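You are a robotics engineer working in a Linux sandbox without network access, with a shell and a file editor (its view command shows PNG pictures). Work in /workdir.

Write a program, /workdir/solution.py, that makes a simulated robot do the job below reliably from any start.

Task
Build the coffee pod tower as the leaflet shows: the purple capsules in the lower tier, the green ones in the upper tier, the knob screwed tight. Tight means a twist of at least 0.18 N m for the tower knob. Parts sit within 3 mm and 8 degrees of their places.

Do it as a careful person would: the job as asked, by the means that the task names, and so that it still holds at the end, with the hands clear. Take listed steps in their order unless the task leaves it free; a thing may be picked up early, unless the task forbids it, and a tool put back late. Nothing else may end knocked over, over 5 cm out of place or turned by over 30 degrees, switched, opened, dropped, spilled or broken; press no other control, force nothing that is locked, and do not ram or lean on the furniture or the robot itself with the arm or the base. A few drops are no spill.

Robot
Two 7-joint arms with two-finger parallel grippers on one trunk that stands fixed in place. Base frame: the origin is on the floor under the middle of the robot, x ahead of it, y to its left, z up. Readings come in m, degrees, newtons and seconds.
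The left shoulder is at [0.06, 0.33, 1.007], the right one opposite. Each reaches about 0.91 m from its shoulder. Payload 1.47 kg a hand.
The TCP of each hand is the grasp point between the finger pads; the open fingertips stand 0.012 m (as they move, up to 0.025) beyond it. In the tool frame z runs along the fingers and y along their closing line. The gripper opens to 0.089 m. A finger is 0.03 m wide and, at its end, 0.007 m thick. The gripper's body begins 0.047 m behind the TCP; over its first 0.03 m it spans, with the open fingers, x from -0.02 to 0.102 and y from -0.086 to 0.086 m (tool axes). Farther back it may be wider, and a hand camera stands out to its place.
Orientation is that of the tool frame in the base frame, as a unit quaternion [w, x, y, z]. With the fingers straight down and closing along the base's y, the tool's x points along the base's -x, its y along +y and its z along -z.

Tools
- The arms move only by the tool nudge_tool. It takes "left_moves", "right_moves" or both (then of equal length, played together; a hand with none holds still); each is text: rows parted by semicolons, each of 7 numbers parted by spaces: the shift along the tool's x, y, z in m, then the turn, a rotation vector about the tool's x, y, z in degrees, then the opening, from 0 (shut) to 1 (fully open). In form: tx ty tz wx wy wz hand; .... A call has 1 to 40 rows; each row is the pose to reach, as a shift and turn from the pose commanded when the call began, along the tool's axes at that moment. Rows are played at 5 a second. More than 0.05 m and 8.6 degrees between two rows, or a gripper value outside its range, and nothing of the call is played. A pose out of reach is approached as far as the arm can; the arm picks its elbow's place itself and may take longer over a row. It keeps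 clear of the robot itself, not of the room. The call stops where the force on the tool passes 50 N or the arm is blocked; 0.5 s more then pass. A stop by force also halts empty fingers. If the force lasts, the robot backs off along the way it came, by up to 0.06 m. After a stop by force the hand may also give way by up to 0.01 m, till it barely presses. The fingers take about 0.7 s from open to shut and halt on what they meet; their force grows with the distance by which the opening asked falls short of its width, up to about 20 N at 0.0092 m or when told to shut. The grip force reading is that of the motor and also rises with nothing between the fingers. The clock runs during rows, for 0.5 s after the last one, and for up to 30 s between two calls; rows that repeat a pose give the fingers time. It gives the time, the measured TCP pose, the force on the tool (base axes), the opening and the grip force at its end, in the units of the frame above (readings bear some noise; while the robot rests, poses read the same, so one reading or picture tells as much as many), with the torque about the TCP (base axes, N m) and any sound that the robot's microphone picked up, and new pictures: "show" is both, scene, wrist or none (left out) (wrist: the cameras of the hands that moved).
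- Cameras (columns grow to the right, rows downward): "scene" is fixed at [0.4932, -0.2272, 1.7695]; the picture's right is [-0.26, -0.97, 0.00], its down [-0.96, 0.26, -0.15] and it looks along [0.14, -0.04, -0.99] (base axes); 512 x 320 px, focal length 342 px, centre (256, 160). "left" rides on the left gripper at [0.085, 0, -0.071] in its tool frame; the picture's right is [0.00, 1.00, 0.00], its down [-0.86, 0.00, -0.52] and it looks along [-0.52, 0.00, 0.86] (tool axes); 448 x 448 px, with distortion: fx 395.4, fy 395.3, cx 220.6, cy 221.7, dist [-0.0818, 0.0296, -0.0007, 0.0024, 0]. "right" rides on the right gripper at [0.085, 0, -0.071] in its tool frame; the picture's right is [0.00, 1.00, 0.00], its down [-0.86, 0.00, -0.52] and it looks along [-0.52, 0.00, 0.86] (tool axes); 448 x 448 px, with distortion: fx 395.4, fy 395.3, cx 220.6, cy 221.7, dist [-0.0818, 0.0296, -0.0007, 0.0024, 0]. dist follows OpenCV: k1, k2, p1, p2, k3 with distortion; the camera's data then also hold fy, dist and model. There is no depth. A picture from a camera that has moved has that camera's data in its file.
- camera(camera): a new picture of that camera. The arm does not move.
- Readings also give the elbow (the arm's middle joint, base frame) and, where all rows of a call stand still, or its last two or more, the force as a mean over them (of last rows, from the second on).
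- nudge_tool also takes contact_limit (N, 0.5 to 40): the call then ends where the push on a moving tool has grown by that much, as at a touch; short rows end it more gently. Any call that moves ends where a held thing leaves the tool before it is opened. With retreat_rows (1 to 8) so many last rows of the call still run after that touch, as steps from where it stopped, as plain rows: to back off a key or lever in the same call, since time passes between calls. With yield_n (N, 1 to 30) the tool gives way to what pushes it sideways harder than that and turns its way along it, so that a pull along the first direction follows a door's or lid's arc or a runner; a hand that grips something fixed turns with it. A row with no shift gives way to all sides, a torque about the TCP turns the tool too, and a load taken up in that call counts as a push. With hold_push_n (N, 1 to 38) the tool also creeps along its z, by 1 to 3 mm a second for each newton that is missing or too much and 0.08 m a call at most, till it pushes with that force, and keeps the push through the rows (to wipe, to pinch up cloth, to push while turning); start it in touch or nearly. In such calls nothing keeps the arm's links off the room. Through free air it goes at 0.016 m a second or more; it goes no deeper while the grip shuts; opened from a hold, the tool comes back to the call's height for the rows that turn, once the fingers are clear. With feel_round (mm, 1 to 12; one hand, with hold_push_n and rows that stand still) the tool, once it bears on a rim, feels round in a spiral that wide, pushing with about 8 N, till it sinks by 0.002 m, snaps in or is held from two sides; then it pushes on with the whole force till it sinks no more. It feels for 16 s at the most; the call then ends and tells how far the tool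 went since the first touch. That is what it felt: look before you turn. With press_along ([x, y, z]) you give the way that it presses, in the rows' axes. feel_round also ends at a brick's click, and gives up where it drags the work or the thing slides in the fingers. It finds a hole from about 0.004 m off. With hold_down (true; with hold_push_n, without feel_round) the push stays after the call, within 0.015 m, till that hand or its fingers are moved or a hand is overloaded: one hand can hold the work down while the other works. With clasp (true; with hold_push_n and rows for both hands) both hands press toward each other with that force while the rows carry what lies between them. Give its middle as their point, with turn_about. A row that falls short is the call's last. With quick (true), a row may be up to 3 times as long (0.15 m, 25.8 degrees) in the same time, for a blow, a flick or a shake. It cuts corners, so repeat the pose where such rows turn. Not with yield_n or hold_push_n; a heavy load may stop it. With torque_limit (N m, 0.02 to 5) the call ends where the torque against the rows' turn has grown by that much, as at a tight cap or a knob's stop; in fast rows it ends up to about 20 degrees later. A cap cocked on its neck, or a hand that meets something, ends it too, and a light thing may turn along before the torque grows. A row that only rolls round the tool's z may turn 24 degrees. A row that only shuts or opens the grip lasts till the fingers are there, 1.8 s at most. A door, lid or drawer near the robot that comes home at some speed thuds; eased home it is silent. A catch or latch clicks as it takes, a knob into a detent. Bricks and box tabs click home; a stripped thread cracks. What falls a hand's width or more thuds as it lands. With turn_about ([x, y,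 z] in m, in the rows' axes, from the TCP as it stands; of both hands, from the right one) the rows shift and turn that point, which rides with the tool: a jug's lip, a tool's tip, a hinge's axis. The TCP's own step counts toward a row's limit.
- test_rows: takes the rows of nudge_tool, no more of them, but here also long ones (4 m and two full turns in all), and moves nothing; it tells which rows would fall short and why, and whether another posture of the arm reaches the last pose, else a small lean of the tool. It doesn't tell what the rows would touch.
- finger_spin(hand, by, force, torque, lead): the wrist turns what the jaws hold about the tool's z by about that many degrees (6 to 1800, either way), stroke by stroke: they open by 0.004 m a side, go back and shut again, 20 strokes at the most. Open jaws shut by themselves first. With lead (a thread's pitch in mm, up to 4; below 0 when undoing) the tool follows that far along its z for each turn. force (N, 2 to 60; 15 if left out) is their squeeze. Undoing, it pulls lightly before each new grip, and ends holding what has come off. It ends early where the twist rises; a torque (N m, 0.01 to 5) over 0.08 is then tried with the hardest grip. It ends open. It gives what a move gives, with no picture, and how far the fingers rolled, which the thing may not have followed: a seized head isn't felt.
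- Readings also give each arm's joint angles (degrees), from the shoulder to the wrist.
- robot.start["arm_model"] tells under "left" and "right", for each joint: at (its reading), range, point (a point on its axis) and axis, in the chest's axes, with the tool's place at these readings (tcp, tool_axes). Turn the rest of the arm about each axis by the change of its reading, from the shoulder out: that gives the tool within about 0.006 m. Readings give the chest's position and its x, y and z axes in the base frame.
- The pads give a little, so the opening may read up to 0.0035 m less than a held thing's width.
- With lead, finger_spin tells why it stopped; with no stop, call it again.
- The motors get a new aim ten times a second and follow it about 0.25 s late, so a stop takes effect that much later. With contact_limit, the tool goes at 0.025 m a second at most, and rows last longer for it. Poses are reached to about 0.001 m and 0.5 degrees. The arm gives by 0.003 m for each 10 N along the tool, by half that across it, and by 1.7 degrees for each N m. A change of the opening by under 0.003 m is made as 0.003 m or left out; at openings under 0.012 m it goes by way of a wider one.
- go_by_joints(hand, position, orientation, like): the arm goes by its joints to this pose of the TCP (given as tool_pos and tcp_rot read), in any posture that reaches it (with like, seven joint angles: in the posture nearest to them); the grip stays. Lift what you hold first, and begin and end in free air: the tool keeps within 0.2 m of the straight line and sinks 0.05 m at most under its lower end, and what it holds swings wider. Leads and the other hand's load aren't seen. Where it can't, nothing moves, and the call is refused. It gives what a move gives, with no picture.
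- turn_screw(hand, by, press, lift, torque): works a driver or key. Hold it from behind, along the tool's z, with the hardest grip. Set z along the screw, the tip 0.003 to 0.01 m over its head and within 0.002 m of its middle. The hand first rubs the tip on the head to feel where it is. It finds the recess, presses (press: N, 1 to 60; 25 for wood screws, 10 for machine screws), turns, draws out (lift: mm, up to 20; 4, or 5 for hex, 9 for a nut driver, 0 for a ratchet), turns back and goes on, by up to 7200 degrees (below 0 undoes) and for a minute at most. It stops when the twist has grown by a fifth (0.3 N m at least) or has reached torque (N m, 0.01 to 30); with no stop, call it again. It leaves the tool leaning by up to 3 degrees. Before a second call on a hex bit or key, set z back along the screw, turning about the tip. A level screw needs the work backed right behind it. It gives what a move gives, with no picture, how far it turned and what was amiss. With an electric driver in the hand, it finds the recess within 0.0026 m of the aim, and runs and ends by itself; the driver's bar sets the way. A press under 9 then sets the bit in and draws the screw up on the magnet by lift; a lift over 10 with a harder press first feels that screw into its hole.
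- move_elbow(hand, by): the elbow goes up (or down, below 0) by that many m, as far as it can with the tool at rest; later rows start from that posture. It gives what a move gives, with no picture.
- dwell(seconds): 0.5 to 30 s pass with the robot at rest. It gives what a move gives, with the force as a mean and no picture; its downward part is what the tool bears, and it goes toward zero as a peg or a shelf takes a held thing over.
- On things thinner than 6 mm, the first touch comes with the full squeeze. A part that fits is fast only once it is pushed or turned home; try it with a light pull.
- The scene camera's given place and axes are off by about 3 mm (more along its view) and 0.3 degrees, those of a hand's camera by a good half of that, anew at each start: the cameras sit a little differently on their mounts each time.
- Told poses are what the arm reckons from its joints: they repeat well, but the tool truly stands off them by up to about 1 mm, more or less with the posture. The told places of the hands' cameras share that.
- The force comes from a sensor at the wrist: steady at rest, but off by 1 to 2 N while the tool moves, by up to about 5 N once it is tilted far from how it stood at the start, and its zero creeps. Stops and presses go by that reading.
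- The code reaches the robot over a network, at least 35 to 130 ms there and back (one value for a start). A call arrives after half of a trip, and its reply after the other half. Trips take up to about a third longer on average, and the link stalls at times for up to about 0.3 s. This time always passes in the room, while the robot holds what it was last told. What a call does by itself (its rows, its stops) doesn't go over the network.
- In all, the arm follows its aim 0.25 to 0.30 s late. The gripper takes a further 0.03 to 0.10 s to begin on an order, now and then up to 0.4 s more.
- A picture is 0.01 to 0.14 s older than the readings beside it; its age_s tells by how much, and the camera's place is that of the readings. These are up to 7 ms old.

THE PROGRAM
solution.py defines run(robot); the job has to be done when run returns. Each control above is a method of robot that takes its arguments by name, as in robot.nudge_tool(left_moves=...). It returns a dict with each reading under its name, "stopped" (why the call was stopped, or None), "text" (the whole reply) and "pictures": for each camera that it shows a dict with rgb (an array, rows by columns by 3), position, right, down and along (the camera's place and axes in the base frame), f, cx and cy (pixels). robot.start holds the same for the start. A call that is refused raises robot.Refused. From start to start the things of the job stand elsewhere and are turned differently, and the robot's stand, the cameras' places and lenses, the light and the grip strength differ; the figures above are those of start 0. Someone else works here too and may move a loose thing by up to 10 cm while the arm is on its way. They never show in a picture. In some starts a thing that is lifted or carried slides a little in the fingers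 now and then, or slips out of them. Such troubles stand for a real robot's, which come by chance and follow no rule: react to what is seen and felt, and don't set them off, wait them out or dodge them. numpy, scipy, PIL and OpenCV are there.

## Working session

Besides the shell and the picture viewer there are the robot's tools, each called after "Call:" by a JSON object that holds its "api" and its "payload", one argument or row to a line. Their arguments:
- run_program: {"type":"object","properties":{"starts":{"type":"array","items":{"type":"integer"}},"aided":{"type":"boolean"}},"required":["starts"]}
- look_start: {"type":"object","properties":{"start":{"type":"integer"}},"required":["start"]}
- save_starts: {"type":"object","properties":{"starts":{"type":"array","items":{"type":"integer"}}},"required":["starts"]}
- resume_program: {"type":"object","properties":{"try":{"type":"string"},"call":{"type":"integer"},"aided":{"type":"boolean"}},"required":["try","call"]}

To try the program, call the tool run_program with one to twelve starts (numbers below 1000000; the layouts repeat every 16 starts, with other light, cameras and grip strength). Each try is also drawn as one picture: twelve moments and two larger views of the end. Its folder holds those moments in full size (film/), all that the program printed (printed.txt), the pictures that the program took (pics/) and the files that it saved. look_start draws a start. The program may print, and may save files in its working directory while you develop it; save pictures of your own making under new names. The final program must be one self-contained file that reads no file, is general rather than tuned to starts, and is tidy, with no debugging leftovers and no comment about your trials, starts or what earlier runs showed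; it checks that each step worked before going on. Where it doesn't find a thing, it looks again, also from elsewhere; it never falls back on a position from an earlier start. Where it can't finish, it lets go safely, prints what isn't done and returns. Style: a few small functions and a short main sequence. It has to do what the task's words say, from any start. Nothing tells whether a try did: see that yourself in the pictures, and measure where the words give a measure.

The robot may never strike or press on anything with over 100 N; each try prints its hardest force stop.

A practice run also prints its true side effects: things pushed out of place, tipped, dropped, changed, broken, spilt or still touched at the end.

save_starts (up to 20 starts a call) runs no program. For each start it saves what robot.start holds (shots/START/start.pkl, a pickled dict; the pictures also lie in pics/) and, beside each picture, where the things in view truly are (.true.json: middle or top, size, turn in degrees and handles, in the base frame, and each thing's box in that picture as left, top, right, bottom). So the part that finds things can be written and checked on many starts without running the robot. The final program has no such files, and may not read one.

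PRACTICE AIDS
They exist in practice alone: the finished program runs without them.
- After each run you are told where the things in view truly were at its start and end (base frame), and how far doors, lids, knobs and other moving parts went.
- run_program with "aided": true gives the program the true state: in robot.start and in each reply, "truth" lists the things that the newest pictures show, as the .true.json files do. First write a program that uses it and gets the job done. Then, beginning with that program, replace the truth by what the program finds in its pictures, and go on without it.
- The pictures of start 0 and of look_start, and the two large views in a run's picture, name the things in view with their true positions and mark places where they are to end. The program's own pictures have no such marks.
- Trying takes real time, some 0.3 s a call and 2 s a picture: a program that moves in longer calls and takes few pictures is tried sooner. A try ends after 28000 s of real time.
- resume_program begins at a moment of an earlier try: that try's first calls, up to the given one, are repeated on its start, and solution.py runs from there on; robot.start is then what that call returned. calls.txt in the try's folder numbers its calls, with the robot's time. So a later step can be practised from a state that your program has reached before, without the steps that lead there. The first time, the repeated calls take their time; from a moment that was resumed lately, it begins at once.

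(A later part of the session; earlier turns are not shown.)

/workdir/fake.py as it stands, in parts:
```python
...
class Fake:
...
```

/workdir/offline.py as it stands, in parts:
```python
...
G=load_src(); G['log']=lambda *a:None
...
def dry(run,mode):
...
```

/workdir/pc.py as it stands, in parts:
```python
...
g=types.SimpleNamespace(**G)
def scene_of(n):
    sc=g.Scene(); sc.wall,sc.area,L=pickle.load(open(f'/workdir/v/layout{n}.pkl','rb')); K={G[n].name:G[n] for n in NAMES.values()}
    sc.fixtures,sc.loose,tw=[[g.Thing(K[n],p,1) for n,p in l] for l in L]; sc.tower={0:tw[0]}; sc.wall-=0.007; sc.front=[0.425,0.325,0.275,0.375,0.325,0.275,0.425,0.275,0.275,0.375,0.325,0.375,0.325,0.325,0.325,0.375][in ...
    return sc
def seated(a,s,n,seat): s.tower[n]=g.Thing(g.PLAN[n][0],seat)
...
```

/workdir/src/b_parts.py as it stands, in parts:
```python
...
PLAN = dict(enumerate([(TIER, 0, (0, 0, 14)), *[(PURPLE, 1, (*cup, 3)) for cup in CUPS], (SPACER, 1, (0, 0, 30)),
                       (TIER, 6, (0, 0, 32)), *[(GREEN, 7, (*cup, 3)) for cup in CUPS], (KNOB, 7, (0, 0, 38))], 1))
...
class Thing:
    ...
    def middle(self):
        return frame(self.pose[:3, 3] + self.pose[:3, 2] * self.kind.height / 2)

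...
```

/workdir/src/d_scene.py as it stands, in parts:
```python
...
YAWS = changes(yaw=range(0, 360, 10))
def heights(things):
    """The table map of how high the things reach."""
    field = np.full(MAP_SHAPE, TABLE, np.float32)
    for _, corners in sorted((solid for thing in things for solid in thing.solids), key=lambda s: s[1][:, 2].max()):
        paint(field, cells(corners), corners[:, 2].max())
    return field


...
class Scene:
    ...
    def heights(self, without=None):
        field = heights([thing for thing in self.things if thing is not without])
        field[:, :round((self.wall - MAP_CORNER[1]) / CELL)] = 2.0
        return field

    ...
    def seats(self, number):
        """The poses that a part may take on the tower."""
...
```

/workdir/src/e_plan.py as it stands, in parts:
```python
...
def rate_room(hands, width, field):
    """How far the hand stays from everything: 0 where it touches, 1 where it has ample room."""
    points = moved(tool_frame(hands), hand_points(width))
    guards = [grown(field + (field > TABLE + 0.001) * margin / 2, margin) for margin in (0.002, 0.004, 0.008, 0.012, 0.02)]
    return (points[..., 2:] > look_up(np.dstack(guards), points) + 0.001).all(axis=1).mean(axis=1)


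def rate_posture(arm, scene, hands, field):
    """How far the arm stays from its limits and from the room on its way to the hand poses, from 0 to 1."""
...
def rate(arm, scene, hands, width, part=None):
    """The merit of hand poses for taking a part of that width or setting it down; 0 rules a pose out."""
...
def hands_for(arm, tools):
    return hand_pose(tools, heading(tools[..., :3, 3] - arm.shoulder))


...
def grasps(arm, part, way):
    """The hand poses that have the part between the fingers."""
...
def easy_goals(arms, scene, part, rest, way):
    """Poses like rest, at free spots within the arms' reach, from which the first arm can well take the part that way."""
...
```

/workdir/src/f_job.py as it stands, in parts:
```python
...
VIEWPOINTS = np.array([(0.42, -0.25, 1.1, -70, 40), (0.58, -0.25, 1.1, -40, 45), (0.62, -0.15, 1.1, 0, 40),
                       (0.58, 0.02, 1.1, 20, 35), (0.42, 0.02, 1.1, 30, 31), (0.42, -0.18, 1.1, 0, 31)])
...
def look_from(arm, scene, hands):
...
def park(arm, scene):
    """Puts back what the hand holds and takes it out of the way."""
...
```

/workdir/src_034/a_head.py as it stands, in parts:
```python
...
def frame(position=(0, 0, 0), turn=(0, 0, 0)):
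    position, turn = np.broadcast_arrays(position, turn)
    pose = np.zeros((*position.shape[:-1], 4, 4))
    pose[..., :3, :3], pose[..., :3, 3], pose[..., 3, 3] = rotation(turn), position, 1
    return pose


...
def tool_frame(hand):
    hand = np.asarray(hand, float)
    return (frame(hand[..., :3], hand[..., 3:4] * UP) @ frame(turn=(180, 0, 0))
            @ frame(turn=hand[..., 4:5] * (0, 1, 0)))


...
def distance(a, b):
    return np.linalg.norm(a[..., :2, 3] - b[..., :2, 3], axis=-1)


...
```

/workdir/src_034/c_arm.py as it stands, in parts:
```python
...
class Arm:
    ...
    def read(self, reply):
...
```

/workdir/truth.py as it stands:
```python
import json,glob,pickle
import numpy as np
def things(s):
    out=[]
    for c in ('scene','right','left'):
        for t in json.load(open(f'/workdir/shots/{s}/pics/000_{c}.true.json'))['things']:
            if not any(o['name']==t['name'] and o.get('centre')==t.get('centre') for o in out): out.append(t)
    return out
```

```bash
cd /workdir && cat dev.py pc.py; export OMP_NUM_THREADS=1; timeout 500 python3 offline.py head 0 1
```

```text
import pickle,glob,os,numpy as np,cv2
from PIL import Image
np.set_printoptions(precision=4,suppress=True,linewidth=200)
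def calls(run):
    run=glob.glob(f'/workdir/runs/{run}*')[0] if not os.path.isdir(run) else run
    C=pickle.load(open(run+'/calls.pkl','rb'))
    files={c:sorted(glob.glob(f'{run}/pics/*_{c}.png')) for c in ('left','right','scene')}
    for i,(n,k,r) in enumerate(C):
        for cam,p in r['pictures'].items():
            p['rgb']=np.array(Image.open(files[cam].pop(0)).convert('RGB'))
    return C
def shots(run):
    out=[]; last={}
    for i,(n,k,r) in enumerate(calls(run)):
        last={**last,**r,'call':i}
        if n=='camera': out.append(last)
    return out
def truth(replies):
    out=[]
    for r in replies:
        for t in r.get('truth',[]):
            if not any(o['name']==t['name'] and o['centre']==t['centre'] for o in out): out.append(t)
    return out
def sheet(ims,name,cols):
    h=max(i.shape[0] for i in ims); w=max(i.shape[1] for i in ims)
    W=np.zeros((h*((len(ims)+cols-1)//cols),w*cols,3),np.uint8)
    for k,i in enumerate(ims):
        if i.ndim==2: i=np.dstack([i]*3)
        W[k//cols*h:k//cols*h+i.shape[0],k%cols*w:k%cols*w+i.shape[1]]=i
    Image.fromarray(W).save('/workdir/v/'+name)
def load_src(*names):
    G={}; exec(compile(''.join(open(f).read() for f in sorted(glob.glob('/workdir/src/[a-y]_*.py')) if not names or os.path.basename(f)[0] in names),'src','exec'),G); return G
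RUNS=['011_start2','011_start4']+[f'012_start{s}' for s in (0,5,6,7,9,13,15)]
import types
def view(G,r,arm=None,cam='right',w=None):
    rob=types.SimpleNamespace(start={**START,**r},camera=lambda camera:r)
    A=G['Arm'](rob,cam)
    if w: A.width=w
    v=G['View'](A)
    if arm is not None: v.arm=arm
    return v
START=pickle.load(open('/workdir/shots/0/start.pkl','rb'))
def views(G,S):
    V=[view(G,r,cam=next(iter(r['pictures']))) for r in S]
    for v in V:
        if v.arm.side=='right': v.arm=V[0].arm
    return V
NAMES={'base':'BASE','tier':'TIER','purple':'PURPLE','green':'GREEN','spacer':'SPACER','knob':'KNOB','tower leaflet':'LEAFLET','feeder':'FEEDER'}
def overlay(G,v,things,size=400,pad=12,gamma=1):
    P,N,St=G['outline'](v,G['back_to_front'](v,things)); uv=v.project(P)
    allp=v.project(np.vstack([c for t in things for _,c in t.solids])).clip(0,448)
    m=(allp.min(0)+allp.max(0))/2; h=(allp.max(0)-allp.min(0)).max()/2+pad; S=size/2/h
    im=cv2.warpAffine((255*(v.rgb.clip(0,255)/255)**gamma).astype(np.uint8),np.array([[S,0,(h-m[0])*S],[0,S,(h-m[1])*S]]),(size,size),flags=cv2.INTER_CUBIC)
    if len(P):
        off,w=G['find_edges'](v,uv,N,St,3)
        for p,o,ww in zip((uv-m+h)*S,off,w): cv2.circle(im,tuple(np.round(p*16).astype(int)),20,(0,255,0) if abs(o)<1.2 and ww>0.5 else (255,0,0),-1,cv2.LINE_AA,4)
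    return im
def calibrated(G,run):
    S=shots(run); V=views(G,S); T=truth(S); Thing,fit,BASE,frame,UP=(G[k] for k in('Thing','fit','BASE','frame','UP'))
    b=Thing(BASE,G['candidates'](V[:6],BASE)[0][1]); ms=(0.002,0.002,0.002,0.2,0.2,0.2)
    b=fit(V,[b],(0.01,0.01,0,0,0,0),mount_spread=ms)[0]
    b=max([fit(V[6:],[Thing(BASE,b.pose@frame(turn=UP*a))],(0.001,0.001,0,0,0,10),reaches=(3,3,2,2))[0] for a in range(0,90,15)],key=lambda t:t.support)
    return V,T,fit(V,[b],(0.01,0.01,0,0,0,5),reaches=(3,3,2,2),mount_spread=ms)[0]
# planner coverage: one part is moved or has fallen; perception is stubbed
from dev import *
import time,sys,os,pickle,types
from fake import Fake
G=load_src(); G['log']=lambda *a:None
g=types.SimpleNamespace(**G)
def scene_of(n):
    sc=g.Scene(); sc.wall,sc.area,L=pickle.load(open(f'/workdir/v/layout{n}.pkl','rb')); K={G[n].name:G[n] for n in NAMES.values()}
    sc.fixtures,sc.loose,tw=[[g.Thing(K[n],p,1) for n,p in l] for l in L]; sc.tower={0:tw[0]}; sc.wall-=0.007; sc.front=[0.425,0.325,0.275,0.375,0.325,0.275,0.425,0.275,0.275,0.375,0.325,0.375,0.325,0.325,0.325,0.375][int(n)]
    return sc
def seated(a,s,n,seat): s.tower[n]=g.Thing(g.PLAN[n][0],seat)
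G.update(View=lambda arm:None,see_again=lambda a,s,p:True,see_in_hand=lambda a:None,see_tower=lambda v,t:t,check_seated=seated,check_grip=lambda a:None)
def case(n,seed,mode):
    rng=np.random.default_rng([n,seed]); sc=scene_of(n); xmin=min(t.middle[0,3] for t in sc.loose)
    step=int(rng.integers(1,13))
    while mode=='fallen' and g.PLAN[step][0] is g.TIER: step=int(rng.integers(1,13))
    for k in range(1,step+1):
        part=min((t for t in sc.loose if t.kind is g.PLAN[k][0]),key=lambda t:g.distance(t.pose,sc.tower[0].pose))
        if k<step: sc.loose.remove(part); seated(None,sc,k,sc.seats(k)[0])
    old=part.pose; occ=g.grown(sc.heights(part),0.004 if mode=='fallen' else 0.012)>g.TABLE+0.001
    for _ in range(200):
        a=rng.uniform(0,2*np.pi); d=rng.uniform(0.03,0.10) if mode=='moved' else abs(rng.normal(0,0.06))
        sh=g.frame((d*np.cos(a),d*np.sin(a),0))
        part.pose=sh@old if mode=='moved' else sh@g.frame((*old[:2,3],0.74),g.UP*rng.uniform(0,360))@part.kind.on_side
        if part.middle[0,3]>xmin-0.02 and not (occ&(g.heights([part])>g.TABLE+0.001)).any(): break
    else: part.pose=old
    return sc,step,part
def dry(n,seed,mode,verbose=False):
    sc,step,part=case(n,seed,mode); F=Fake(G,n); arms=(g.Arm(F,'right'),g.Arm(F,'left')); out=[]
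    def lg(*a):
        if a[0] in('  grasp','  place'):
            h=a[1]; out.append('%s(%.0f,%.0f)'%(a[0][2],h[3],h[4]))
        if a[0]=='  turned': F.pull=True
    G['log']=lg
    g.park(arms[1],sc); g.look_from(arms[0],sc,g.VIEWPOINTS[-1:]); t0=time.time(); m=part.middle[:2,3].copy(); hd=g.heading(part.pose[:3,2])
    res='ok'
    try:
        k=step
        while part in sc.loose:
            G['add_part'](arms,sc,k); k+=1
    except g.Failed as e: res='FAILED '+str(e)
    print(mode,n,seed,step,part.kind.name,np.round(m*1000),'wall %.0f'%(1000*(m[1]-sc.wall)),'h%.0f'%hd if part.lies else '',res,'%.0fs'%(time.time()-t0),' '.join(out),flush=True)
if __name__=='__main__':
    for seed in eval(sys.argv[2]):
        for n in range(16): dry(n,seed,sys.argv[1])
0 47s 339 calls 1708 rows; qmin [-150.  -68.   25.   58.  -28.   29. -140.] qmax [ -8. -17. 147. 145. 134. 103. 147.] elbow 0.288 W 0.146 left 54 
    | tie g(24,40) p(32,40) | pur g(-68,-30) p(-86,51) g(-76,10) p(9,10) | pur g(-168,-10) p(-45,-10) g(-149,-30) p(-106,51) g(-75,0) p(-42,0) | pur g(1,0) p(-151,0) g(-151,-30) p(-86,51) g(-105,0) p(-105,-0) | pur g(102,-10) p(-83,-10) g(-157,-30) p(-86,51) g(-76,10) p(-55,10) | spa g(99,-30) p(34,60) g(33,0) p(-8,0) | tie g(-49,40) p(-59,40) | gre g(-67,20) p(-68,20) g(-78,20) p(-78,20) g(-78,20) p(-78,20) g(-78,20) p(-78,20) g(-78,20) p(-78,20) g(-78,20) p(-78,20) g(-78,20) p(-78,20) FAILED the green capsule cannot be taken upright
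1 38s 309 calls 1564 rows; qmin [-139.  -69.   26.   38.  -28.   20. -145.] qmax [ -7. -18. 138. 153. 147. 122. 151.] elbow 0.240 W 0.136 left 56 
    | tie g(39,40) p(19,40) | pur g(49,45) p(36,-36) g(37,0) p(46,0) | pur g(58,-30) p(35,51) g(-55,0) p(-45,0) | pur g(74,-30) p(50,51) g(29,0) p(52,-0) | pur g(115,-10) p(87,-10) g(13,45) p(-51,-36) g(-71,0) p(-47,-0) | spa g(-11,-10) p(23,-10) g(24,45) p(-130,-45) g(-131,0) p(-101,-0) | tie g(-71,40) p(-92,40) | gre g(56,-10) p(15,-10) g(26,65) p(13,-34) g(14,45) p(92,-35) g(43,0) p(56,0) | gre g(-81,65) FAILED the hand has no room to set the green capsule down
```

```bash
cd /workdir && cat > hd.py <<'E'
from pc import *
import sys
n=int(sys.argv[1]); rng=np.random.default_rng(1)
sc=scene_of(n); F=Fake(G,n); arms=(g.Arm(F,'right'),g.Arm(F,'left'))
g.park(arms[1],sc); g.look_from(arms[0],sc,g.VIEWPOINTS[-1:])
for k in range(1,8):
    part=min((t for t in sc.loose if t.kind is g.PLAN[k][0]),key=lambda t:g.distance(t.pose,sc.tower[0].pose))
    sc.loose.remove(part); seated(None,sc,k,sc.seats(k)[0])
arm=arms[0]
for t in [t for t in sc.loose if t.kind in (g.GREEN,g.KNOB)]:
    old=t.pose
    for yaw in (0,10,20,25):
        t.pose=g.frame((*t.middle[:2,3],0.74+t.kind.height))@g.frame(turn=g.UP*yaw)@g.frame(turn=(0,180,0))
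        tipped=g.Thing(t.kind,g.frame(g.TABLE*g.UP)@t.kind.on_side)
        goals=g.easy_goals([arm],sc,t,tipped.pose,g.TIPPING)
        G2=(goals[:,None]@g.YAWS[::3]).reshape(-1,4,4)
        hands=g.grasps(arm,t,g.FLIPPING); m=g.rate(arm,sc,hands,t.kind.width,t)
        ends=g.hands_for(arm,G2@np.linalg.inv(t.pose)@g.tool_frame(hands[m>0])[:,None])
        ok=abs(ends[...,4])<66
        em=g.rate(arm,sc,ends,t.kind.width,t) if len(ends) else np.zeros(0)
        print(t.kind.name,t.pose[:2,3],yaw,'goals',len(goals),'start ok',(m>0).sum(),set(hands[m>0,4].round()),'ends lean ok',ok.sum(),set(ends[ok][:,4].round()),'end merit',(em>0).sum())
    t.pose=old
E
export OMP_NUM_THREADS=1; python3 hd.py 0
```

```text
green capsule [ 0.4588 -0.1851] 0 goals 5 start ok 16 {np.float64(65.0), np.float64(60.0), np.float64(-35.0)} ends lean ok 80 {np.float64(-40.0), np.float64(65.0), np.float64(64.0), np.float64(-34.0)} end merit 7
green capsule [ 0.4588 -0.1851] 10 goals 5 start ok 15 {np.float64(65.0), np.float64(60.0), np.float64(-35.0)} ends lean ok 75 {np.float64(-40.0), np.float64(65.0), np.float64(64.0), np.float64(-34.0)} end merit 8
green capsule [ 0.4588 -0.1851] 20 goals 5 start ok 16 {np.float64(65.0), np.float64(60.0), np.float64(-35.0)} ends lean ok 80 {np.float64(-40.0), np.float64(65.0), np.float64(64.0), np.float64(-34.0)} end merit 8
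green capsule [ 0.4588 -0.1851] 25 goals 5 start ok 17 {np.float64(65.0), np.float64(60.0), np.float64(-35.0)} ends lean ok 85 {np.float64(64.0), np.float64(65.0), np.float64(-34.0), np.float64(-40.0)} end merit 8
green capsule [ 0.5921 -0.1291] 0 goals 8 start ok 10 {np.float64(65.0), np.float64(60.0), np.float64(-35.0)} ends lean ok 80 {np.float64(64.0), np.float64(65.0), np.float64(-40.0), np.float64(-35.0), np.float64(-34.0)} end merit 8
green capsule [ 0.5921 -0.1291] 10 goals 8 start ok 8 {np.float64(65.0), np.float64(60.0), np.float64(-35.0)} ends lean ok 64 {np.float64(-40.0), np.float64(65.0), np.float64(64.0), np.float64(-34.0)} end merit 6
green capsule [ 0.5921 -0.1291] 20 goals 8 start ok 10 {np.float64(65.0), np.float64(60.0), np.float64(-35.0)} ends lean ok 80 {np.float64(64.0), np.float64(65.0), np.float64(-34.0), np.float64(-40.0)} end merit 9
green capsule [ 0.5921 -0.1291] 25 goals 8 start ok 8 {np.float64(65.0), np.float64(60.0), np.float64(-35.0)} ends lean ok 64 {np.float64(-40.0), np.float64(65.0), np.float64(64.0), np.float64(-34.0)} end merit 7
green capsule [ 0.4819 -0.4301] 0 goals 5 start ok 8 {np.float64(65.0), np.float64(60.0), np.float64(-35.0)} ends lean ok 40 {np.float64(-40.0), np.float64(65.0), np.float64(64.0), np.float64(-34.0)} end merit 4
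green capsule [ 0.4819 -0.4301] 10 goals 5 start ok 8 {np.float64(65.0), np.float64(60.0), np.float64(-35.0)} ends lean ok 40 {np.float64(-40.0), np.float64(65.0), np.float64(64.0), np.float64(-34.0)} end merit 4
green capsule [ 0.4819 -0.4301] 20 goals 5 start ok 9 {np.float64(65.0), np.float64(60.0), np.float64(-35.0)} ends lean ok 45 {np.float64(-40.0), np.float64(65.0), np.float64(64.0), np.float64(-34.0)} end merit 5
green capsule [ 0.4819 -0.4301] 25 goals 5 start ok 10 {np.float64(65.0), np.float64(60.0), np.float64(-35.0)} ends lean ok 50 {np.float64(-40.0), np.float64(65.0), np.float64(64.0), np.float64(-34.0)} end merit 6
green capsule [ 0.6396 -0.4582] 0 goals 2 start ok 0 set() ends lean ok 0 set() end merit 0
green capsule [ 0.6396 -0.4582] 10 goals 2 start ok 2 {np.float64(60.0), np.float64(-35.0)} ends lean ok 4 {np.float64(-40.0), np.float64(65.0)} end merit 0
green capsule [ 0.6396 -0.4582] 20 goals 2 start ok 1 {np.float64(-35.0)} ends lean ok 2 {np.float64(65.0)} end merit 0
green capsule [ 0.6396 -0.4582] 25 goals 2 start ok 1 {np.float64(-35.0)} ends lean ok 2 {np.float64(65.0)} end merit 0
knob [ 0.5994 -0.3571] 0 goals 9 start ok 4 {np.float64(65.0), np.float64(60.0), np.float64(-35.0)} ends lean ok 36 {np.float64(-30.0), np.float64(-25.0), np.float64(55.0)} end merit 0
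knob [ 0.5994 -0.3571] 10 goals 9 start ok 4 {np.float64(65.0), np.float64(-35.0)} ends lean ok 36 {np.float64(-25.0), np.float64(55.0)} end merit 0
knob [ 0.5994 -0.3571] 20 goals 9 start ok 3 {np.float64(65.0), np.float64(60.0), np.float64(-35.0)} ends lean ok 27 {np.float64(-30.0), np.float64(-25.0), np.float64(55.0)} end merit 0
knob [ 0.5994 -0.3571] 25 goals 9 start ok 3 {np.float64(65.0), np.float64(60.0), np.float64(-35.0)} ends lean ok 27 {np.float64(-30.0), np.float64(-25.0), np.float64(55.0)} end merit 0
```

```bash
cd /workdir && sed -i "s#glob.glob('/workdir/src/\[a-y\]_\*.py')#glob.glob('/workdir/'+os.environ.get('SRC','src')+'/[a-y]_*.py')#" dev.py && grep -n "SRC" dev.py | cut -c1-160; export OMP_NUM_THREADS=1; (SRC=src_034 timeout 500 python3 offline.py head 0 1 2 > /tmp/o1.txt 2>&1 &) ; cat > hd2.py <<'E'
import sys; sys.argv=['x','head']
exec(open('offline.py').read())
cg=G['choose_grasp']
def spy(arm,sc,t,way,goals):
    r=cg(arm,sc,t,way,goals)
    if way is G['FLIPPING']:
        hands=g.grasps(arm,t,way); m=g.rate(arm,sc,hands,t.kind.width,t)
        ends=g.hands_for(arm,goals@np.linalg.inv(t.pose)@g.tool_frame(hands[m>0])[:,None]) if (m>0).any() else np.zeros((0,0,5))
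        ok=abs(ends[...,4])<66
        print('FLIP',t.pose[:3,3],t.pose[:3,2],len(goals),(m>0).sum(),ok.sum(),r,flush=True)
        if r is None and ok.any():
            E=ends[ok]; f=sc.heights(t)
            print(np.c_[E,g.rate_room(E,t.kind.width+g.CLEARANCE,f),g.rate_posture(arm,sc,E,f)][:12])
    return r
G['choose_grasp']=spy
np.random.seed(0); dry('0','head')
E
timeout 500 python3 hd2.py | cut -c1-220; sleep 45; cat /tmp/o1.txt
```

```text
32:    G={}; exec(compile(''.join(open(f).read() for f in sorted(glob.glob('/workdir/'+os.environ.get('SRC','src')+'/[a-y]_*.py')) if not names or os.path.basen
FLIP [ 0.6396 -0.4582  0.785 ] [ 0. -0. -1.] 60 1 5 None
[[   0.6589   -0.438     0.7681 -180.       64.5       0.8       0.    ]
 [   0.6597   -0.4425    0.7681 -160.       64.5       0.2       0.    ]
 [   0.6989   -0.43      0.7681 -180.       64.5       0.4       0.    ]
 [   0.6997   -0.4345    0.7681 -160.       64.5       0.        0.    ]
 [   0.5809   -0.46      0.7681 -180.       64.5       1.        0.    ]]
FLIP [ 0.594 -0.46   0.785] [ 0. -0. -1.] 60 2 10 None
[[   0.6589   -0.438     0.7681 -180.       64.5       0.8       0.    ]
 [   0.6597   -0.4425    0.7681 -160.       64.5       0.2       0.    ]
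 [   0.6989   -0.43      0.7681 -180.       64.5       0.4       0.    ]
 [   0.6997   -0.4345    0.7681 -160.       64.5       0.        0.    ]
 [   0.5809   -0.46      0.7681 -180.       64.5       1.        0.    ]
 [   0.6589   -0.438     0.7681 -180.       64.5       0.8       0.    ]
 [   0.6597   -0.4425    0.7681 -160.       64.5       0.2       0.    ]
 [   0.6989   -0.43      0.7681 -180.       64.5       0.4       0.    ]
 [   0.6997   -0.4345    0.7681 -160.       64.5       0.        0.    ]
 [   0.5809   -0.46      0.7681 -180.       64.5       1.        0.    ]]
FLIP [ 0.594 -0.46   0.785] [ 0. -0. -1.] 60 2 10 None
[[   0.6589   -0.438     0.7681 -180.       64.5       0.8       0.    ]
 [   0.6597   -0.4425    0.7681 -160.       64.5       0.2       0.    ]
 [   0.6989   -0.43      0.7681 -180.       64.5       0.4       0.    ]
 [   0.6997   -0.4345    0.7681 -160.       64.5       0.        0.    ]
 [   0.5809   -0.46      0.7681 -180.       64.5       1.        0.    ]
 [   0.6589   -0.438     0.7681 -180.       64.5       0.8       0.    ]
 [   0.6597   -0.4425    0.7681 -160.       64.5       0.2       0.    ]
 [   0.6989   -0.43      0.7681 -180.       64.5       0.4       0.    ]
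 [   0.6997   -0.4345    0.7681 -160.       64.5       0.        0.    ]
 [   0.5809   -0.46      0.7681 -180.       64.5       1.        0.    ]]
FLIP [ 0.594 -0.46   0.785] [ 0. -0. -1.] 60 2 10 None
[[   0.6589   -0.438     0.7681 -180.       64.5       0.8       0.    ]
 [   0.6597   -0.4425    0.7681 -160.       64.5       0.2       0.    ]
 [   0.6989   -0.43      0.7681 -180.       64.5       0.4       0.    ]
 [   0.6997   -0.4345    0.7681 -160.       64.5       0.        0.    ]
 [   0.5809   -0.46      0.7681 -180.       64.5       1.        0.    ]
 [   0.6589   -0.438     0.7681 -180.       64.5       0.8       0.    ]
 [   0.6597   -0.4425    0.7681 -160.       64.5       0.2       0.    ]
 [   0.6989   -0.43      0.7681 -180.       64.5       0.4       0.    ]
 [   0.6997   -0.4345    0.7681 -160.       64.5       0.        0.    ]
 [   0.5809   -0.46      0.7681 -180.       64.5       1.        0.    ]]
FLIP [ 0.594 -0.46   0.785] [ 0. -0. -1.] 60 2 10 None
[[   0.6589   -0.438     0.7681 -180.       64.5       0.8       0.    ]
 [   0.6597   -0.4425    0.7681 -160.       64.5       0.2       0.    ]
 [   0.6989   -0.43      0.7681 -180.       64.5       0.4       0.    ]
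 [   0.6997   -0.4345    0.7681 -160.       64.5       0.        0.    ]
 [   0.5809   -0.46      0.7681 -180.       64.5       1.        0.    ]
 [   0.6589   -0.438     0.7681 -180.       64.5       0.8       0.    ]
 [   0.6597   -0.4425    0.7681 -160.       64.5       0.2       0.    ]
 [   0.6989   -0.43      0.7681 -180.       64.5       0.4       0.    ]
 [   0.6997   -0.4345    0.7681 -160.       64.5       0.        0.    ]
 [   0.5809   -0.46      0.7681 -180.       64.5       1.        0.    ]]
FLIP [ 0.594 -0.46   0.785] [ 0. -0. -1.] 60 2 10 None
[[   0.6589   -0.438     0.7681 -180.       64.5       0.8       0.    ]
 [   0.6597   -0.4425    0.7681 -160.       64.5       0.2       0.    ]
 [   0.6989   -0.43      0.7681 -180.       64.5       0.4       0.    ]
 [   0.6997   -0.4345    0.7681 -160.       64.5       0.        0.    ]
 [   0.5809   -0.46      0.7681 -180.       64.5       1.        0.    ]
 [   0.6589   -0.438     0.7681 -180.       64.5       0.8       0.    ]
 [   0.6597   -0.4425    0.7681 -160.       64.5       0.2       0.    ]
 [   0.6989   -0.43      0.7681 -180.       64.5       0.4       0.    ]
 [   0.6997   -0.4345    0.7681 -160.       64.5       0.        0.    ]
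 [   0.5809   -0.46      0.7681 -180.       64.5       1.        0.    ]]
FLIP [ 0.594 -0.46   0.785] [ 0. -0. -1.] 60 2 10 None
[[   0.6589   -0.438     0.7681 -180.       64.5       0.8       0.    ]
 [   0.6597   -0.4425    0.7681 -160.       64.5       0.2       0.    ]
 [   0.6989   -0.43      0.7681 -180.       64.5       0.4       0.    ]
 [   0.6997   -0.4345    0.7681 -160.       64.5       0.        0.    ]
 [   0.5809   -0.46      0.7681 -180.       64.5       1.        0.    ]
 [   0.6589   -0.438     0.7681 -180.       64.5       0.8       0.    ]
 [   0.6597   -0.4425    0.7681 -160.       64.5       0.2       0.    ]
 [   0.6989   -0.43      0.7681 -180.       64.5       0.4       0.    ]
 [   0.6997   -0.4345    0.7681 -160.       64.5       0.        0.    ]
 [   0.5809   -0.46      0.7681 -180.       64.5       1.        0.    ]]
0 55s 340 calls 1706 rows; qmin [-152.  -66.   25.   58.  -28.   27. -150.] qmax [ -8. -18. 147. 148. 125.  92. 147.] elbow 0.288 W 0.133 left 54 
    | tie g(24,40) p(32,40) | pur g(75,45) p(90,-36) g(31,10) p(9,10) | pur g(-170,-30) p(-107,51) g(-45,0) p(-42,0) | pur g(112,-10) p(107,-10) g(-146,-30) p(-87,51) g(-105,0) p(-105,0) | pur g(-13,0) p(13,0) g(-167,-35
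Traceback (most recent call last):
  File "/workdir/offline.py", line 36, in <module>
    for run in sys.argv[2:]: dry(run,sys.argv[1])
                             ~~~^^^^^^^^^^^^^^^^^
  File "/workdir/offline.py", line 30, in dry
    out.append('| '+g.PLAN[n][0].name[:3]); g.add_part(arms,sc,n)
                                            ~~~~~~~~~~^^^^^^^^^^^
  File "src", line 1097, in add_part
  File "src", line 1081, in fetch
  File "src", line 942, in pick
TypeError: dry.<locals>.<lambda>() missing 1 required positional argument: 'p'
```

```bash
cd /workdir && python3 - <<'E'
s=open('pc.py').read()
s=s.replace("while mode=='fallen' and g.PLAN[step][0] is g.TIER","while mode!='moved' and g.PLAN[step][0] is g.TIER or mode=='head' and step==6")
s=s.replace("0.004 if mode=='fallen' else 0.012","0.004 if mode!='moved' else 0.012")
s=s.replace("@part.kind.on_side\n","@(part.kind.on_side if mode=='fallen' else g.frame(g.UP*part.kind.height,(0,180,0)))\n")
open('pc.py','w').write(s)
E
export OMP_NUM_THREADS=1; (python3 pc.py head "range(0,2)" > /tmp/h1.txt 2>&1 &); timeout 550 python3 pc.py head "range(2,4)" > /tmp/h2.txt 2>&1; sleep 15; cat /tmp/h1.txt /tmp/h2.txt | grep -c ok; cat /tmp/h1.txt /tmp/h2.txt | grep -v " ok " | cut -c1-250
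```

```text
37
head 0 0 11 green capsule [ 477. -392.] wall 177  FAILED the green capsule cannot be taken upright 15s g(-94,0) p(-94,0) g(-14,0) p(-14,0) g(-14,0) p(-14,0)
head 6 0 5 purple capsule [563.  79.] wall 548  FAILED the purple capsule cannot be taken upright 21s g(3,0) p(3,0) g(3,0) p(3,0) g(3,0) p(3,0) g(3,0) p(3,0) g(3,0) p(3,0) g(3,0) p(3,0) g(3,0) p(3,0)
head 7 0 12 knob [ 634. -486.] wall 83  FAILED the knob cannot be taken upright 23s g(2,30) p(62,30) g(62,0) p(62,0) g(62,0) p(62,0) g(62,0) p(62,0) g(62,0) p(62,0) g(62,0) p(62,0) g(62,0) p(62,0)
head 9 0 11 green capsule [502. 166.] wall 635  FAILED the green capsule cannot be taken upright 24s g(-0,0) p(-0,-0) g(-0,0) p(-0,-0) g(-0,0) p(-0,-0) g(-0,0) p(-0,-0) g(-0,0) p(-0,-0) g(-0,0) p(-0,-0) g(-0,0) p(-0,-0)
head 13 0 11 green capsule [ 539. -399.] wall 70  FAILED the green capsule cannot be taken upright 24s g(51,-20) p(51,-20) g(51,0) p(51,0) g(51,0) p(51,0) g(51,0) p(51,0) g(51,0) p(51,0) g(51,0) p(51,0) g(51,0) p(51,0)
head 15 0 12 knob [ 551. -243.] wall 226  FAILED the knob cannot be taken upright 24s g(66,10) p(66,10) g(66,0) p(66,0) g(66,0) p(66,0) g(66,0) p(66,0) g(66,0) p(66,0) g(66,0) p(66,0) g(66,0) p(66,0)
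head 2 1 4 purple capsule [ 406. -466.] wall 53  FAILED the purple capsule cannot be taken upright 22s g(36,0) p(52,-0) g(58,-10) p(38,-10) g(48,0) p(48,0) g(48,0) p(48,0) g(48,0) p(48,0) g(48,0) p(48,0) g(48,0) p(48,0) g(48,0) p(48,0)
head 3 1 12 knob [ 412. -273.] wall 196  FAILED the knob cannot be taken upright 24s g(4,-10) p(4,-10) g(4,0) p(4,0) g(4,0) p(4,0) g(4,0) p(4,0) g(4,0) p(4,0) g(4,0) p(4,0) g(4,0) p(4,0)
head 4 1 12 knob [427. -51.] wall 420  FAILED the knob cannot be taken upright 24s g(2,0) p(2,-0) g(2,0) p(2,0) g(2,0) p(2,0) g(2,0) p(2,-0) g(2,0) p(2,0) g(2,0) p(2,0) g(2,0) p(2,0)
head 6 1 11 green capsule [ 572. -349.] wall 120  FAILED the green capsule cannot be taken upright 24s g(0,0) p(0,0) g(0,0) p(0,-0) g(0,0) p(0,-0) g(0,0) p(0,-0) g(0,0) p(0,-0) g(0,0) p(0,-0) g(0,0) p(0,-0)
head 9 1 4 purple capsule [ 446. -317.] wall 152  FAILED the purple capsule cannot be taken upright 22s g(13,0) p(61,0) g(89,0) p(89,0) g(89,0) p(89,0) g(89,0) p(89,0) g(89,0) p(89,0) g(89,0) p(89,0) g(89,0) p(89,0) g(89,0) p(89,0)
head 10 1 12 knob [ 458. -453.] wall 68  FAILED the knob cannot be taken upright 21s g(62,-10) p(62,-10) g(62,0) p(42,-0) g(42,0) p(42,-0) g(42,0) p(42,-0) g(42,0) p(42,-0) g(42,0) p(42,-0) g(42,0) p(42,-0)
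head 12 1 12 knob [ 416. -436.] wall 83  FAILED the knob cannot be taken upright 22s g(30,-10) p(30,-10) g(30,0) p(30,-0) g(30,0) p(30,-0) g(30,0) p(30,-0) g(30,0) p(30,0) g(30,0) p(30,-0) g(30,0) p(30,-0)
head 13 1 12 knob [372. -38.] wall 431  FAILED the knob cannot be taken upright 23s g(-2,0) p(-2,0) g(-2,0) p(-2,-0) g(-2,0) p(-2,0) g(-2,0) p(-2,-0) g(-2,0) p(-2,-0) g(-2,0) p(-2,-0) g(-2,0) p(-2,-0)
head 0 2 12 knob [ 532. -310.] wall 259  FAILED the knob cannot be taken upright 22s g(22,0) p(22,0) g(22,0) p(22,0) g(22,0) p(22,0) g(22,0) p(22,0) g(22,0) p(22,0) g(22,0) p(22,0) g(22,0) p(22,0)
head 6 2 12 knob [523. -58.] wall 411  FAILED the knob cannot be taken upright 22s g(-1,0) p(-1,0) g(-1,0) p(-1,0) g(-1,0) p(-1,0) g(-1,0) p(-1,0) g(-1,0) p(-1,0) g(-1,0) p(-1,0) g(-1,0) p(-1,0)
head 7 2 4 purple capsule [ 385. -390.] wall 179  FAILED the purple capsule cannot be taken upright 23s g(-139,30) p(56,30) g(-11,-10) p(-11,-10) g(-11,0) p(-11,0) g(-11,0) p(-11,0) g(-11,0) p(-11,0) g(-11,0) p(-11,0) g(-11,0) p(-11,0) g(-11,0) p(-11
head 9 2 2 purple capsule [ 621. -306.] wall 163  FAILED the purple capsule cannot be taken upright 24s g(-9,20) p(-89,20) g(-46,0) p(-29,0) g(3,0) p(61,0) g(110,0) p(90,-0) g(90,0) p(90,0) g(90,0) p(90,0) g(90,0) p(90,0) g(90,0) p(90,0) g(90,0) p(90
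head 10 2 12 knob [ 435. -402.] wall 119  FAILED the knob cannot be taken upright 23s g(-3,0) p(-3,0) g(-3,0) p(-3,0) g(-3,0) p(-3,0) g(-3,0) p(-3,0) g(-3,0) p(-3,0) g(-3,0) p(-3,0) g(-3,0) p(-3,0)
head 2 3 12 knob [ 482. -439.] wall 80  FAILED the knob cannot be taken upright 22s g(41,-10) p(21,-10) g(21,0) p(21,0) g(21,0) p(21,0) g(21,0) p(21,0) g(21,0) p(21,0) g(21,0) p(21,0) g(21,0) p(21,0)
head 5 3 12 knob [ 651. -178.] wall 291  FAILED the knob cannot be taken upright 24s g(121,30) p(121,30) g(121,0) p(121,-0) g(121,0) p(121,-0) g(121,0) p(121,0) g(121,0) p(121,0) g(121,0) p(121,-0) g(121,0) p(121,0)
head 6 3 2 purple capsule [563.  14.] wall 483  FAILED the purple capsule cannot be taken upright 28s g(14,10) p(29,10) g(6,0) p(-31,0) g(-107,0) p(-121,0) g(-102,0) p(-102,0) g(-102,0) p(-102,0) g(-102,0) p(-102,0) g(-102,0) p(-102,0) g(-102,0) p(-1
head 8 3 12 knob [ 359. -135.] wall 336  FAILED the knob cannot be taken upright 23s g(-1,-10) p(-1,-10) g(-1,0) p(-1,-0) g(-1,0) p(-1,-0) g(-1,0) p(-1,-0) g(-1,0) p(-1,-0) g(-1,0) p(-1,-0) g(-1,0) p(-1,0)
head 9 3 10 green capsule [ 446. -247.] wall 222  FAILED the green capsule cannot be taken upright 25s g(37,0) p(61,0) g(61,0) p(61,0) g(61,0) p(61,0) g(61,0) p(61,0) g(61,0) p(61,0) g(61,0) p(61,0) g(61,0) p(61,0) g(61,0) p(61,0)
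head 10 3 8 green capsule [ 434. -149.] wall 372  FAILED the green capsule cannot be taken upright 25s g(-11,-20) p(20,-20) g(49,-10) p(-10,-10) g(14,0) p(70,0) g(-61,40) p(19,40) g(19,0) p(19,0) g(19,0) p(19,0) g(19,0) p(19,0) g(19,0) p(19,0) g(19,0
head 11 3 12 knob [ 425. -311.] wall 160  FAILED the knob cannot be taken upright 21s g(12,-10) p(12,-10) g(12,0) p(12,0) g(12,0) p(12,0) g(12,0) p(12,0) g(12,0) p(12,0) g(12,0) p(12,0) g(12,0) p(12,0)
```

```bash
cd /workdir && sed -i 's/see_again=lambda a,s,p:True/see_again=lambda *a:True/' pc.py offline.py && export OMP_NUM_THREADS=1; (SRC=src_034 python3 pc.py head "range(0,1)" > /tmp/h1.txt 2>&1 &); SRC=src_034 timeout 550 python3 pc.py head "range(1,2)" > /tmp/h2.txt 2>&1; sleep 15; cat /tmp/h1.txt /tmp/h2.txt | cut -c1-170
```

```text
head 0 0 11 green capsule [ 477. -392.] wall 177 h6 FAILED the green capsule cannot be taken upright 19s g(66,-35) p(-80,65) g(-64,0) p(-84,-0) g(-84,0) p(-84,0) g(-84,0)
head 1 0 10 green capsule [ 344. -382.] wall 139 h-89 FAILED the green capsule cannot be taken upright 23s g(50,0) p(58,0) g(-119,60) p(-120,-40) g(-125,0) p(-125,0) g(-1
head 2 0 11 green capsule [ 324. -177.] wall 342 h33 FAILED the green capsule cannot be taken upright 18s g(-87,60) p(-80,-40) g(-64,0) p(-64,-0) g(-64,0) p(-64,-0) g(-64
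head 3 0 10 green capsule [ 433. -405.] wall 64 h-150 FAILED the green capsule cannot be taken upright 22s g(15,0) p(63,0) g(60,-35) p(-60,65) g(-55,0) p(-55,0) g(-55,0) 
head 4 0 9 green capsule [ 345. -240.] wall 231  ok 9s g(-144,20) p(-19,20) g(-93,0) p(-99,0) g(-41,-35) p(-60,65) g(-55,-30) p(-69,50) g(-70,10) p(-39,10)
head 5 0 9 green capsule [ 380. -270.] wall 199  ok 10s g(28,0) p(46,-0) g(4,0) p(-34,0) g(-77,60) p(-60,-40) g(-60,50) p(-60,-31) g(-60,0) p(-64,0)
head 6 0 5 purple capsule [563.  79.] wall 548  ok 6s g(63,60) p(60,-40) g(60,45) p(80,-36) g(100,-10) p(139,-10)
head 7 0 12 knob [ 634. -486.] wall 83  FAILED the knob cannot be taken upright 23s g(2,30) p(62,30) g(62,0) p(62,0) g(62,0) p(62,0) g(62,0) p(62,0) g(62,0) p(62,0) g(62,
head 8 0 9 green capsule [ 480. -371.] wall 100 h-76 FAILED the green capsule cannot be taken upright 24s g(-3,-10) p(1,-10) g(-154,30) p(-89,30) g(-76,65) p(-60,-34) g(-
head 9 0 11 green capsule [502. 166.] wall 635 h-80 FAILED the green capsule cannot be taken upright 19s g(-20,60) p(-20,-40) g(-4,0) p(-4,-0) g(-4,0) p(-4,0) g(-4,0) p(-
head 10 0 10 green capsule [ 489. -395.] wall 126  ok 8s g(14,0) p(70,0) g(-156,60) p(-40,-40) g(-45,45) p(-11,-35) g(-30,0) p(-30,0)
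head 11 0 2 purple capsule [ 710. -266.] wall 205  FAILED the purple capsule cannot be taken upright 31s g(-28,0) p(-61,-0) g(-39,-20) p(-141,-20) g(-85,0) p(-61,0) g(-20
head 12 0 8 green capsule [ 492. -386.] wall 133 h65 FAILED the green capsule cannot be taken upright 23s g(31,20) p(32,20) g(66,-20) p(-18,-20) g(51,0) p(62,0) g(-25,-35
head 13 0 11 green capsule [ 539. -399.] wall 70 h-139 FAILED the green capsule cannot be taken upright 21s g(71,-10) p(71,-10) g(-79,65) p(20,-34) g(36,0) p(36,0) g(36,0
head 14 0 2 purple capsule [ 514. -336.] wall 235  FAILED the purple capsule cannot be taken upright 31s g(-58,0) p(-66,-0) g(14,0) p(24,0) g(30,0) p(114,-0) g(86,0) p(86
head 15 0 12 knob [ 551. -243.] wall 226  FAILED the knob cannot be taken upright 25s g(66,10) p(66,10) g(66,0) p(66,0) g(66,0) p(66,0) g(66,0) p(66,0) g(66,0) p(66,0) g(
head 0 1 11 green capsule [ 642. -430.] wall 139  ok 6s g(-137,-35) p(-80,64) g(-80,-30) p(-80,51) g(-70,10) p(-54,10)
head 1 1 4 purple capsule [435. -33.] wall 488 h56 FAILED the purple capsule cannot be taken upright 23s g(65,-20) p(-102,-20) g(-124,-35) p(-100,65) g(-100,0) p(-100,0) 
head 2 1 4 purple capsule [ 406. -466.] wall 53 h-12 FAILED the purple capsule cannot be taken upright 21s g(16,0) p(52,-0) g(58,-10) p(38,-10) g(48,0) p(48,0) g(-32,60) 
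head 3 1 12 knob [ 412. -273.] wall 196  FAILED the knob cannot be taken upright 23s g(4,-10) p(4,-10) g(4,0) p(4,0) g(4,0) p(4,0) g(4,0) p(4,0) g(4,0) p(4,0) g(4,0) p(4,
head 4 1 12 knob [427. -51.] wall 420  FAILED the knob cannot be taken upright 24s g(2,0) p(2,-0) g(2,0) p(2,0) g(2,0) p(2,0) g(2,0) p(2,0) g(2,0) p(2,0) g(2,0) p(2,0) g(
head 5 1 2 purple capsule [328. -97.] wall 372  FAILED the purple capsule cannot be taken upright 25s g(37,-10) p(106,-10) g(-135,40) p(66,40) g(2,0) p(-44,-0) g(-24,-10)
head 6 1 11 green capsule [ 572. -349.] wall 120 h160 FAILED the green capsule cannot be taken upright 18s g(-80,65) p(-100,-34) g(-116,0) p(-96,0) g(-96,0) p(-96,0) g(-9
head 7 1 11 green capsule [392.   8.] wall 577 h58 FAILED the green capsule cannot be taken upright 22s g(-92,-35) p(-100,65) g(-95,0) p(-95,-0) g(-95,0) p(-95,-0) g(-95,
head 8 1 11 green capsule [ 355. -326.] wall 145 h55 FAILED the green capsule cannot be taken upright 19s g(-5,-35) p(-20,64) g(-36,0) p(-16,-0) g(-16,0) p(-16,0) g(-16,0
head 9 1 4 purple capsule [ 446. -317.] wall 152  FAILED the purple capsule cannot be taken upright 23s g(43,0) p(61,0) g(89,0) p(89,0) g(89,0) p(89,0) g(89,0) p(89,0) g(
head 10 1 12 knob [ 458. -453.] wall 68  FAILED the knob cannot be taken upright 23s g(62,-10) p(62,-10) g(62,0) p(62,-0) g(62,0) p(62,0) g(62,0) p(62,0) g(62,0) p(62,0) 
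head 11 1 4 purple capsule [ 419. -235.] wall 236  ok 8s g(-55,0) p(-61,0) g(-51,65) p(-80,-34) g(100,-30) p(-60,51) g(-50,0) p(9,-0)
head 12 1 12 knob [ 416. -436.] wall 83  FAILED the knob cannot be taken upright 24s g(30,-10) p(30,-10) g(30,0) p(30,0) g(30,0) p(30,0) g(30,0) p(30,0) g(30,0) p(30,0) g
head 13 1 12 knob [372. -38.] wall 431  FAILED the knob cannot be taken upright 24s g(-2,0) p(-2,-0) g(-2,0) p(-2,0) g(-2,0) p(-2,0) g(-2,0) p(-2,0) g(-2,0) p(-2,0) g(-2,
head 14 1 4 purple capsule [ 422. -386.] wall 185  FAILED the purple capsule cannot be taken upright 26s g(-50,0) p(-66,0) g(-81,-10) p(-81,-10) g(-81,0) p(-81,-0) g(-81,
head 15 1 9 green capsule [ 641. -323.] wall 146 h65 FAILED the green capsule cannot be taken upright 25s g(17,0) p(45,0) g(63,-10) p(135,-10) g(-145,-35) p(-80,65) g(-85
```

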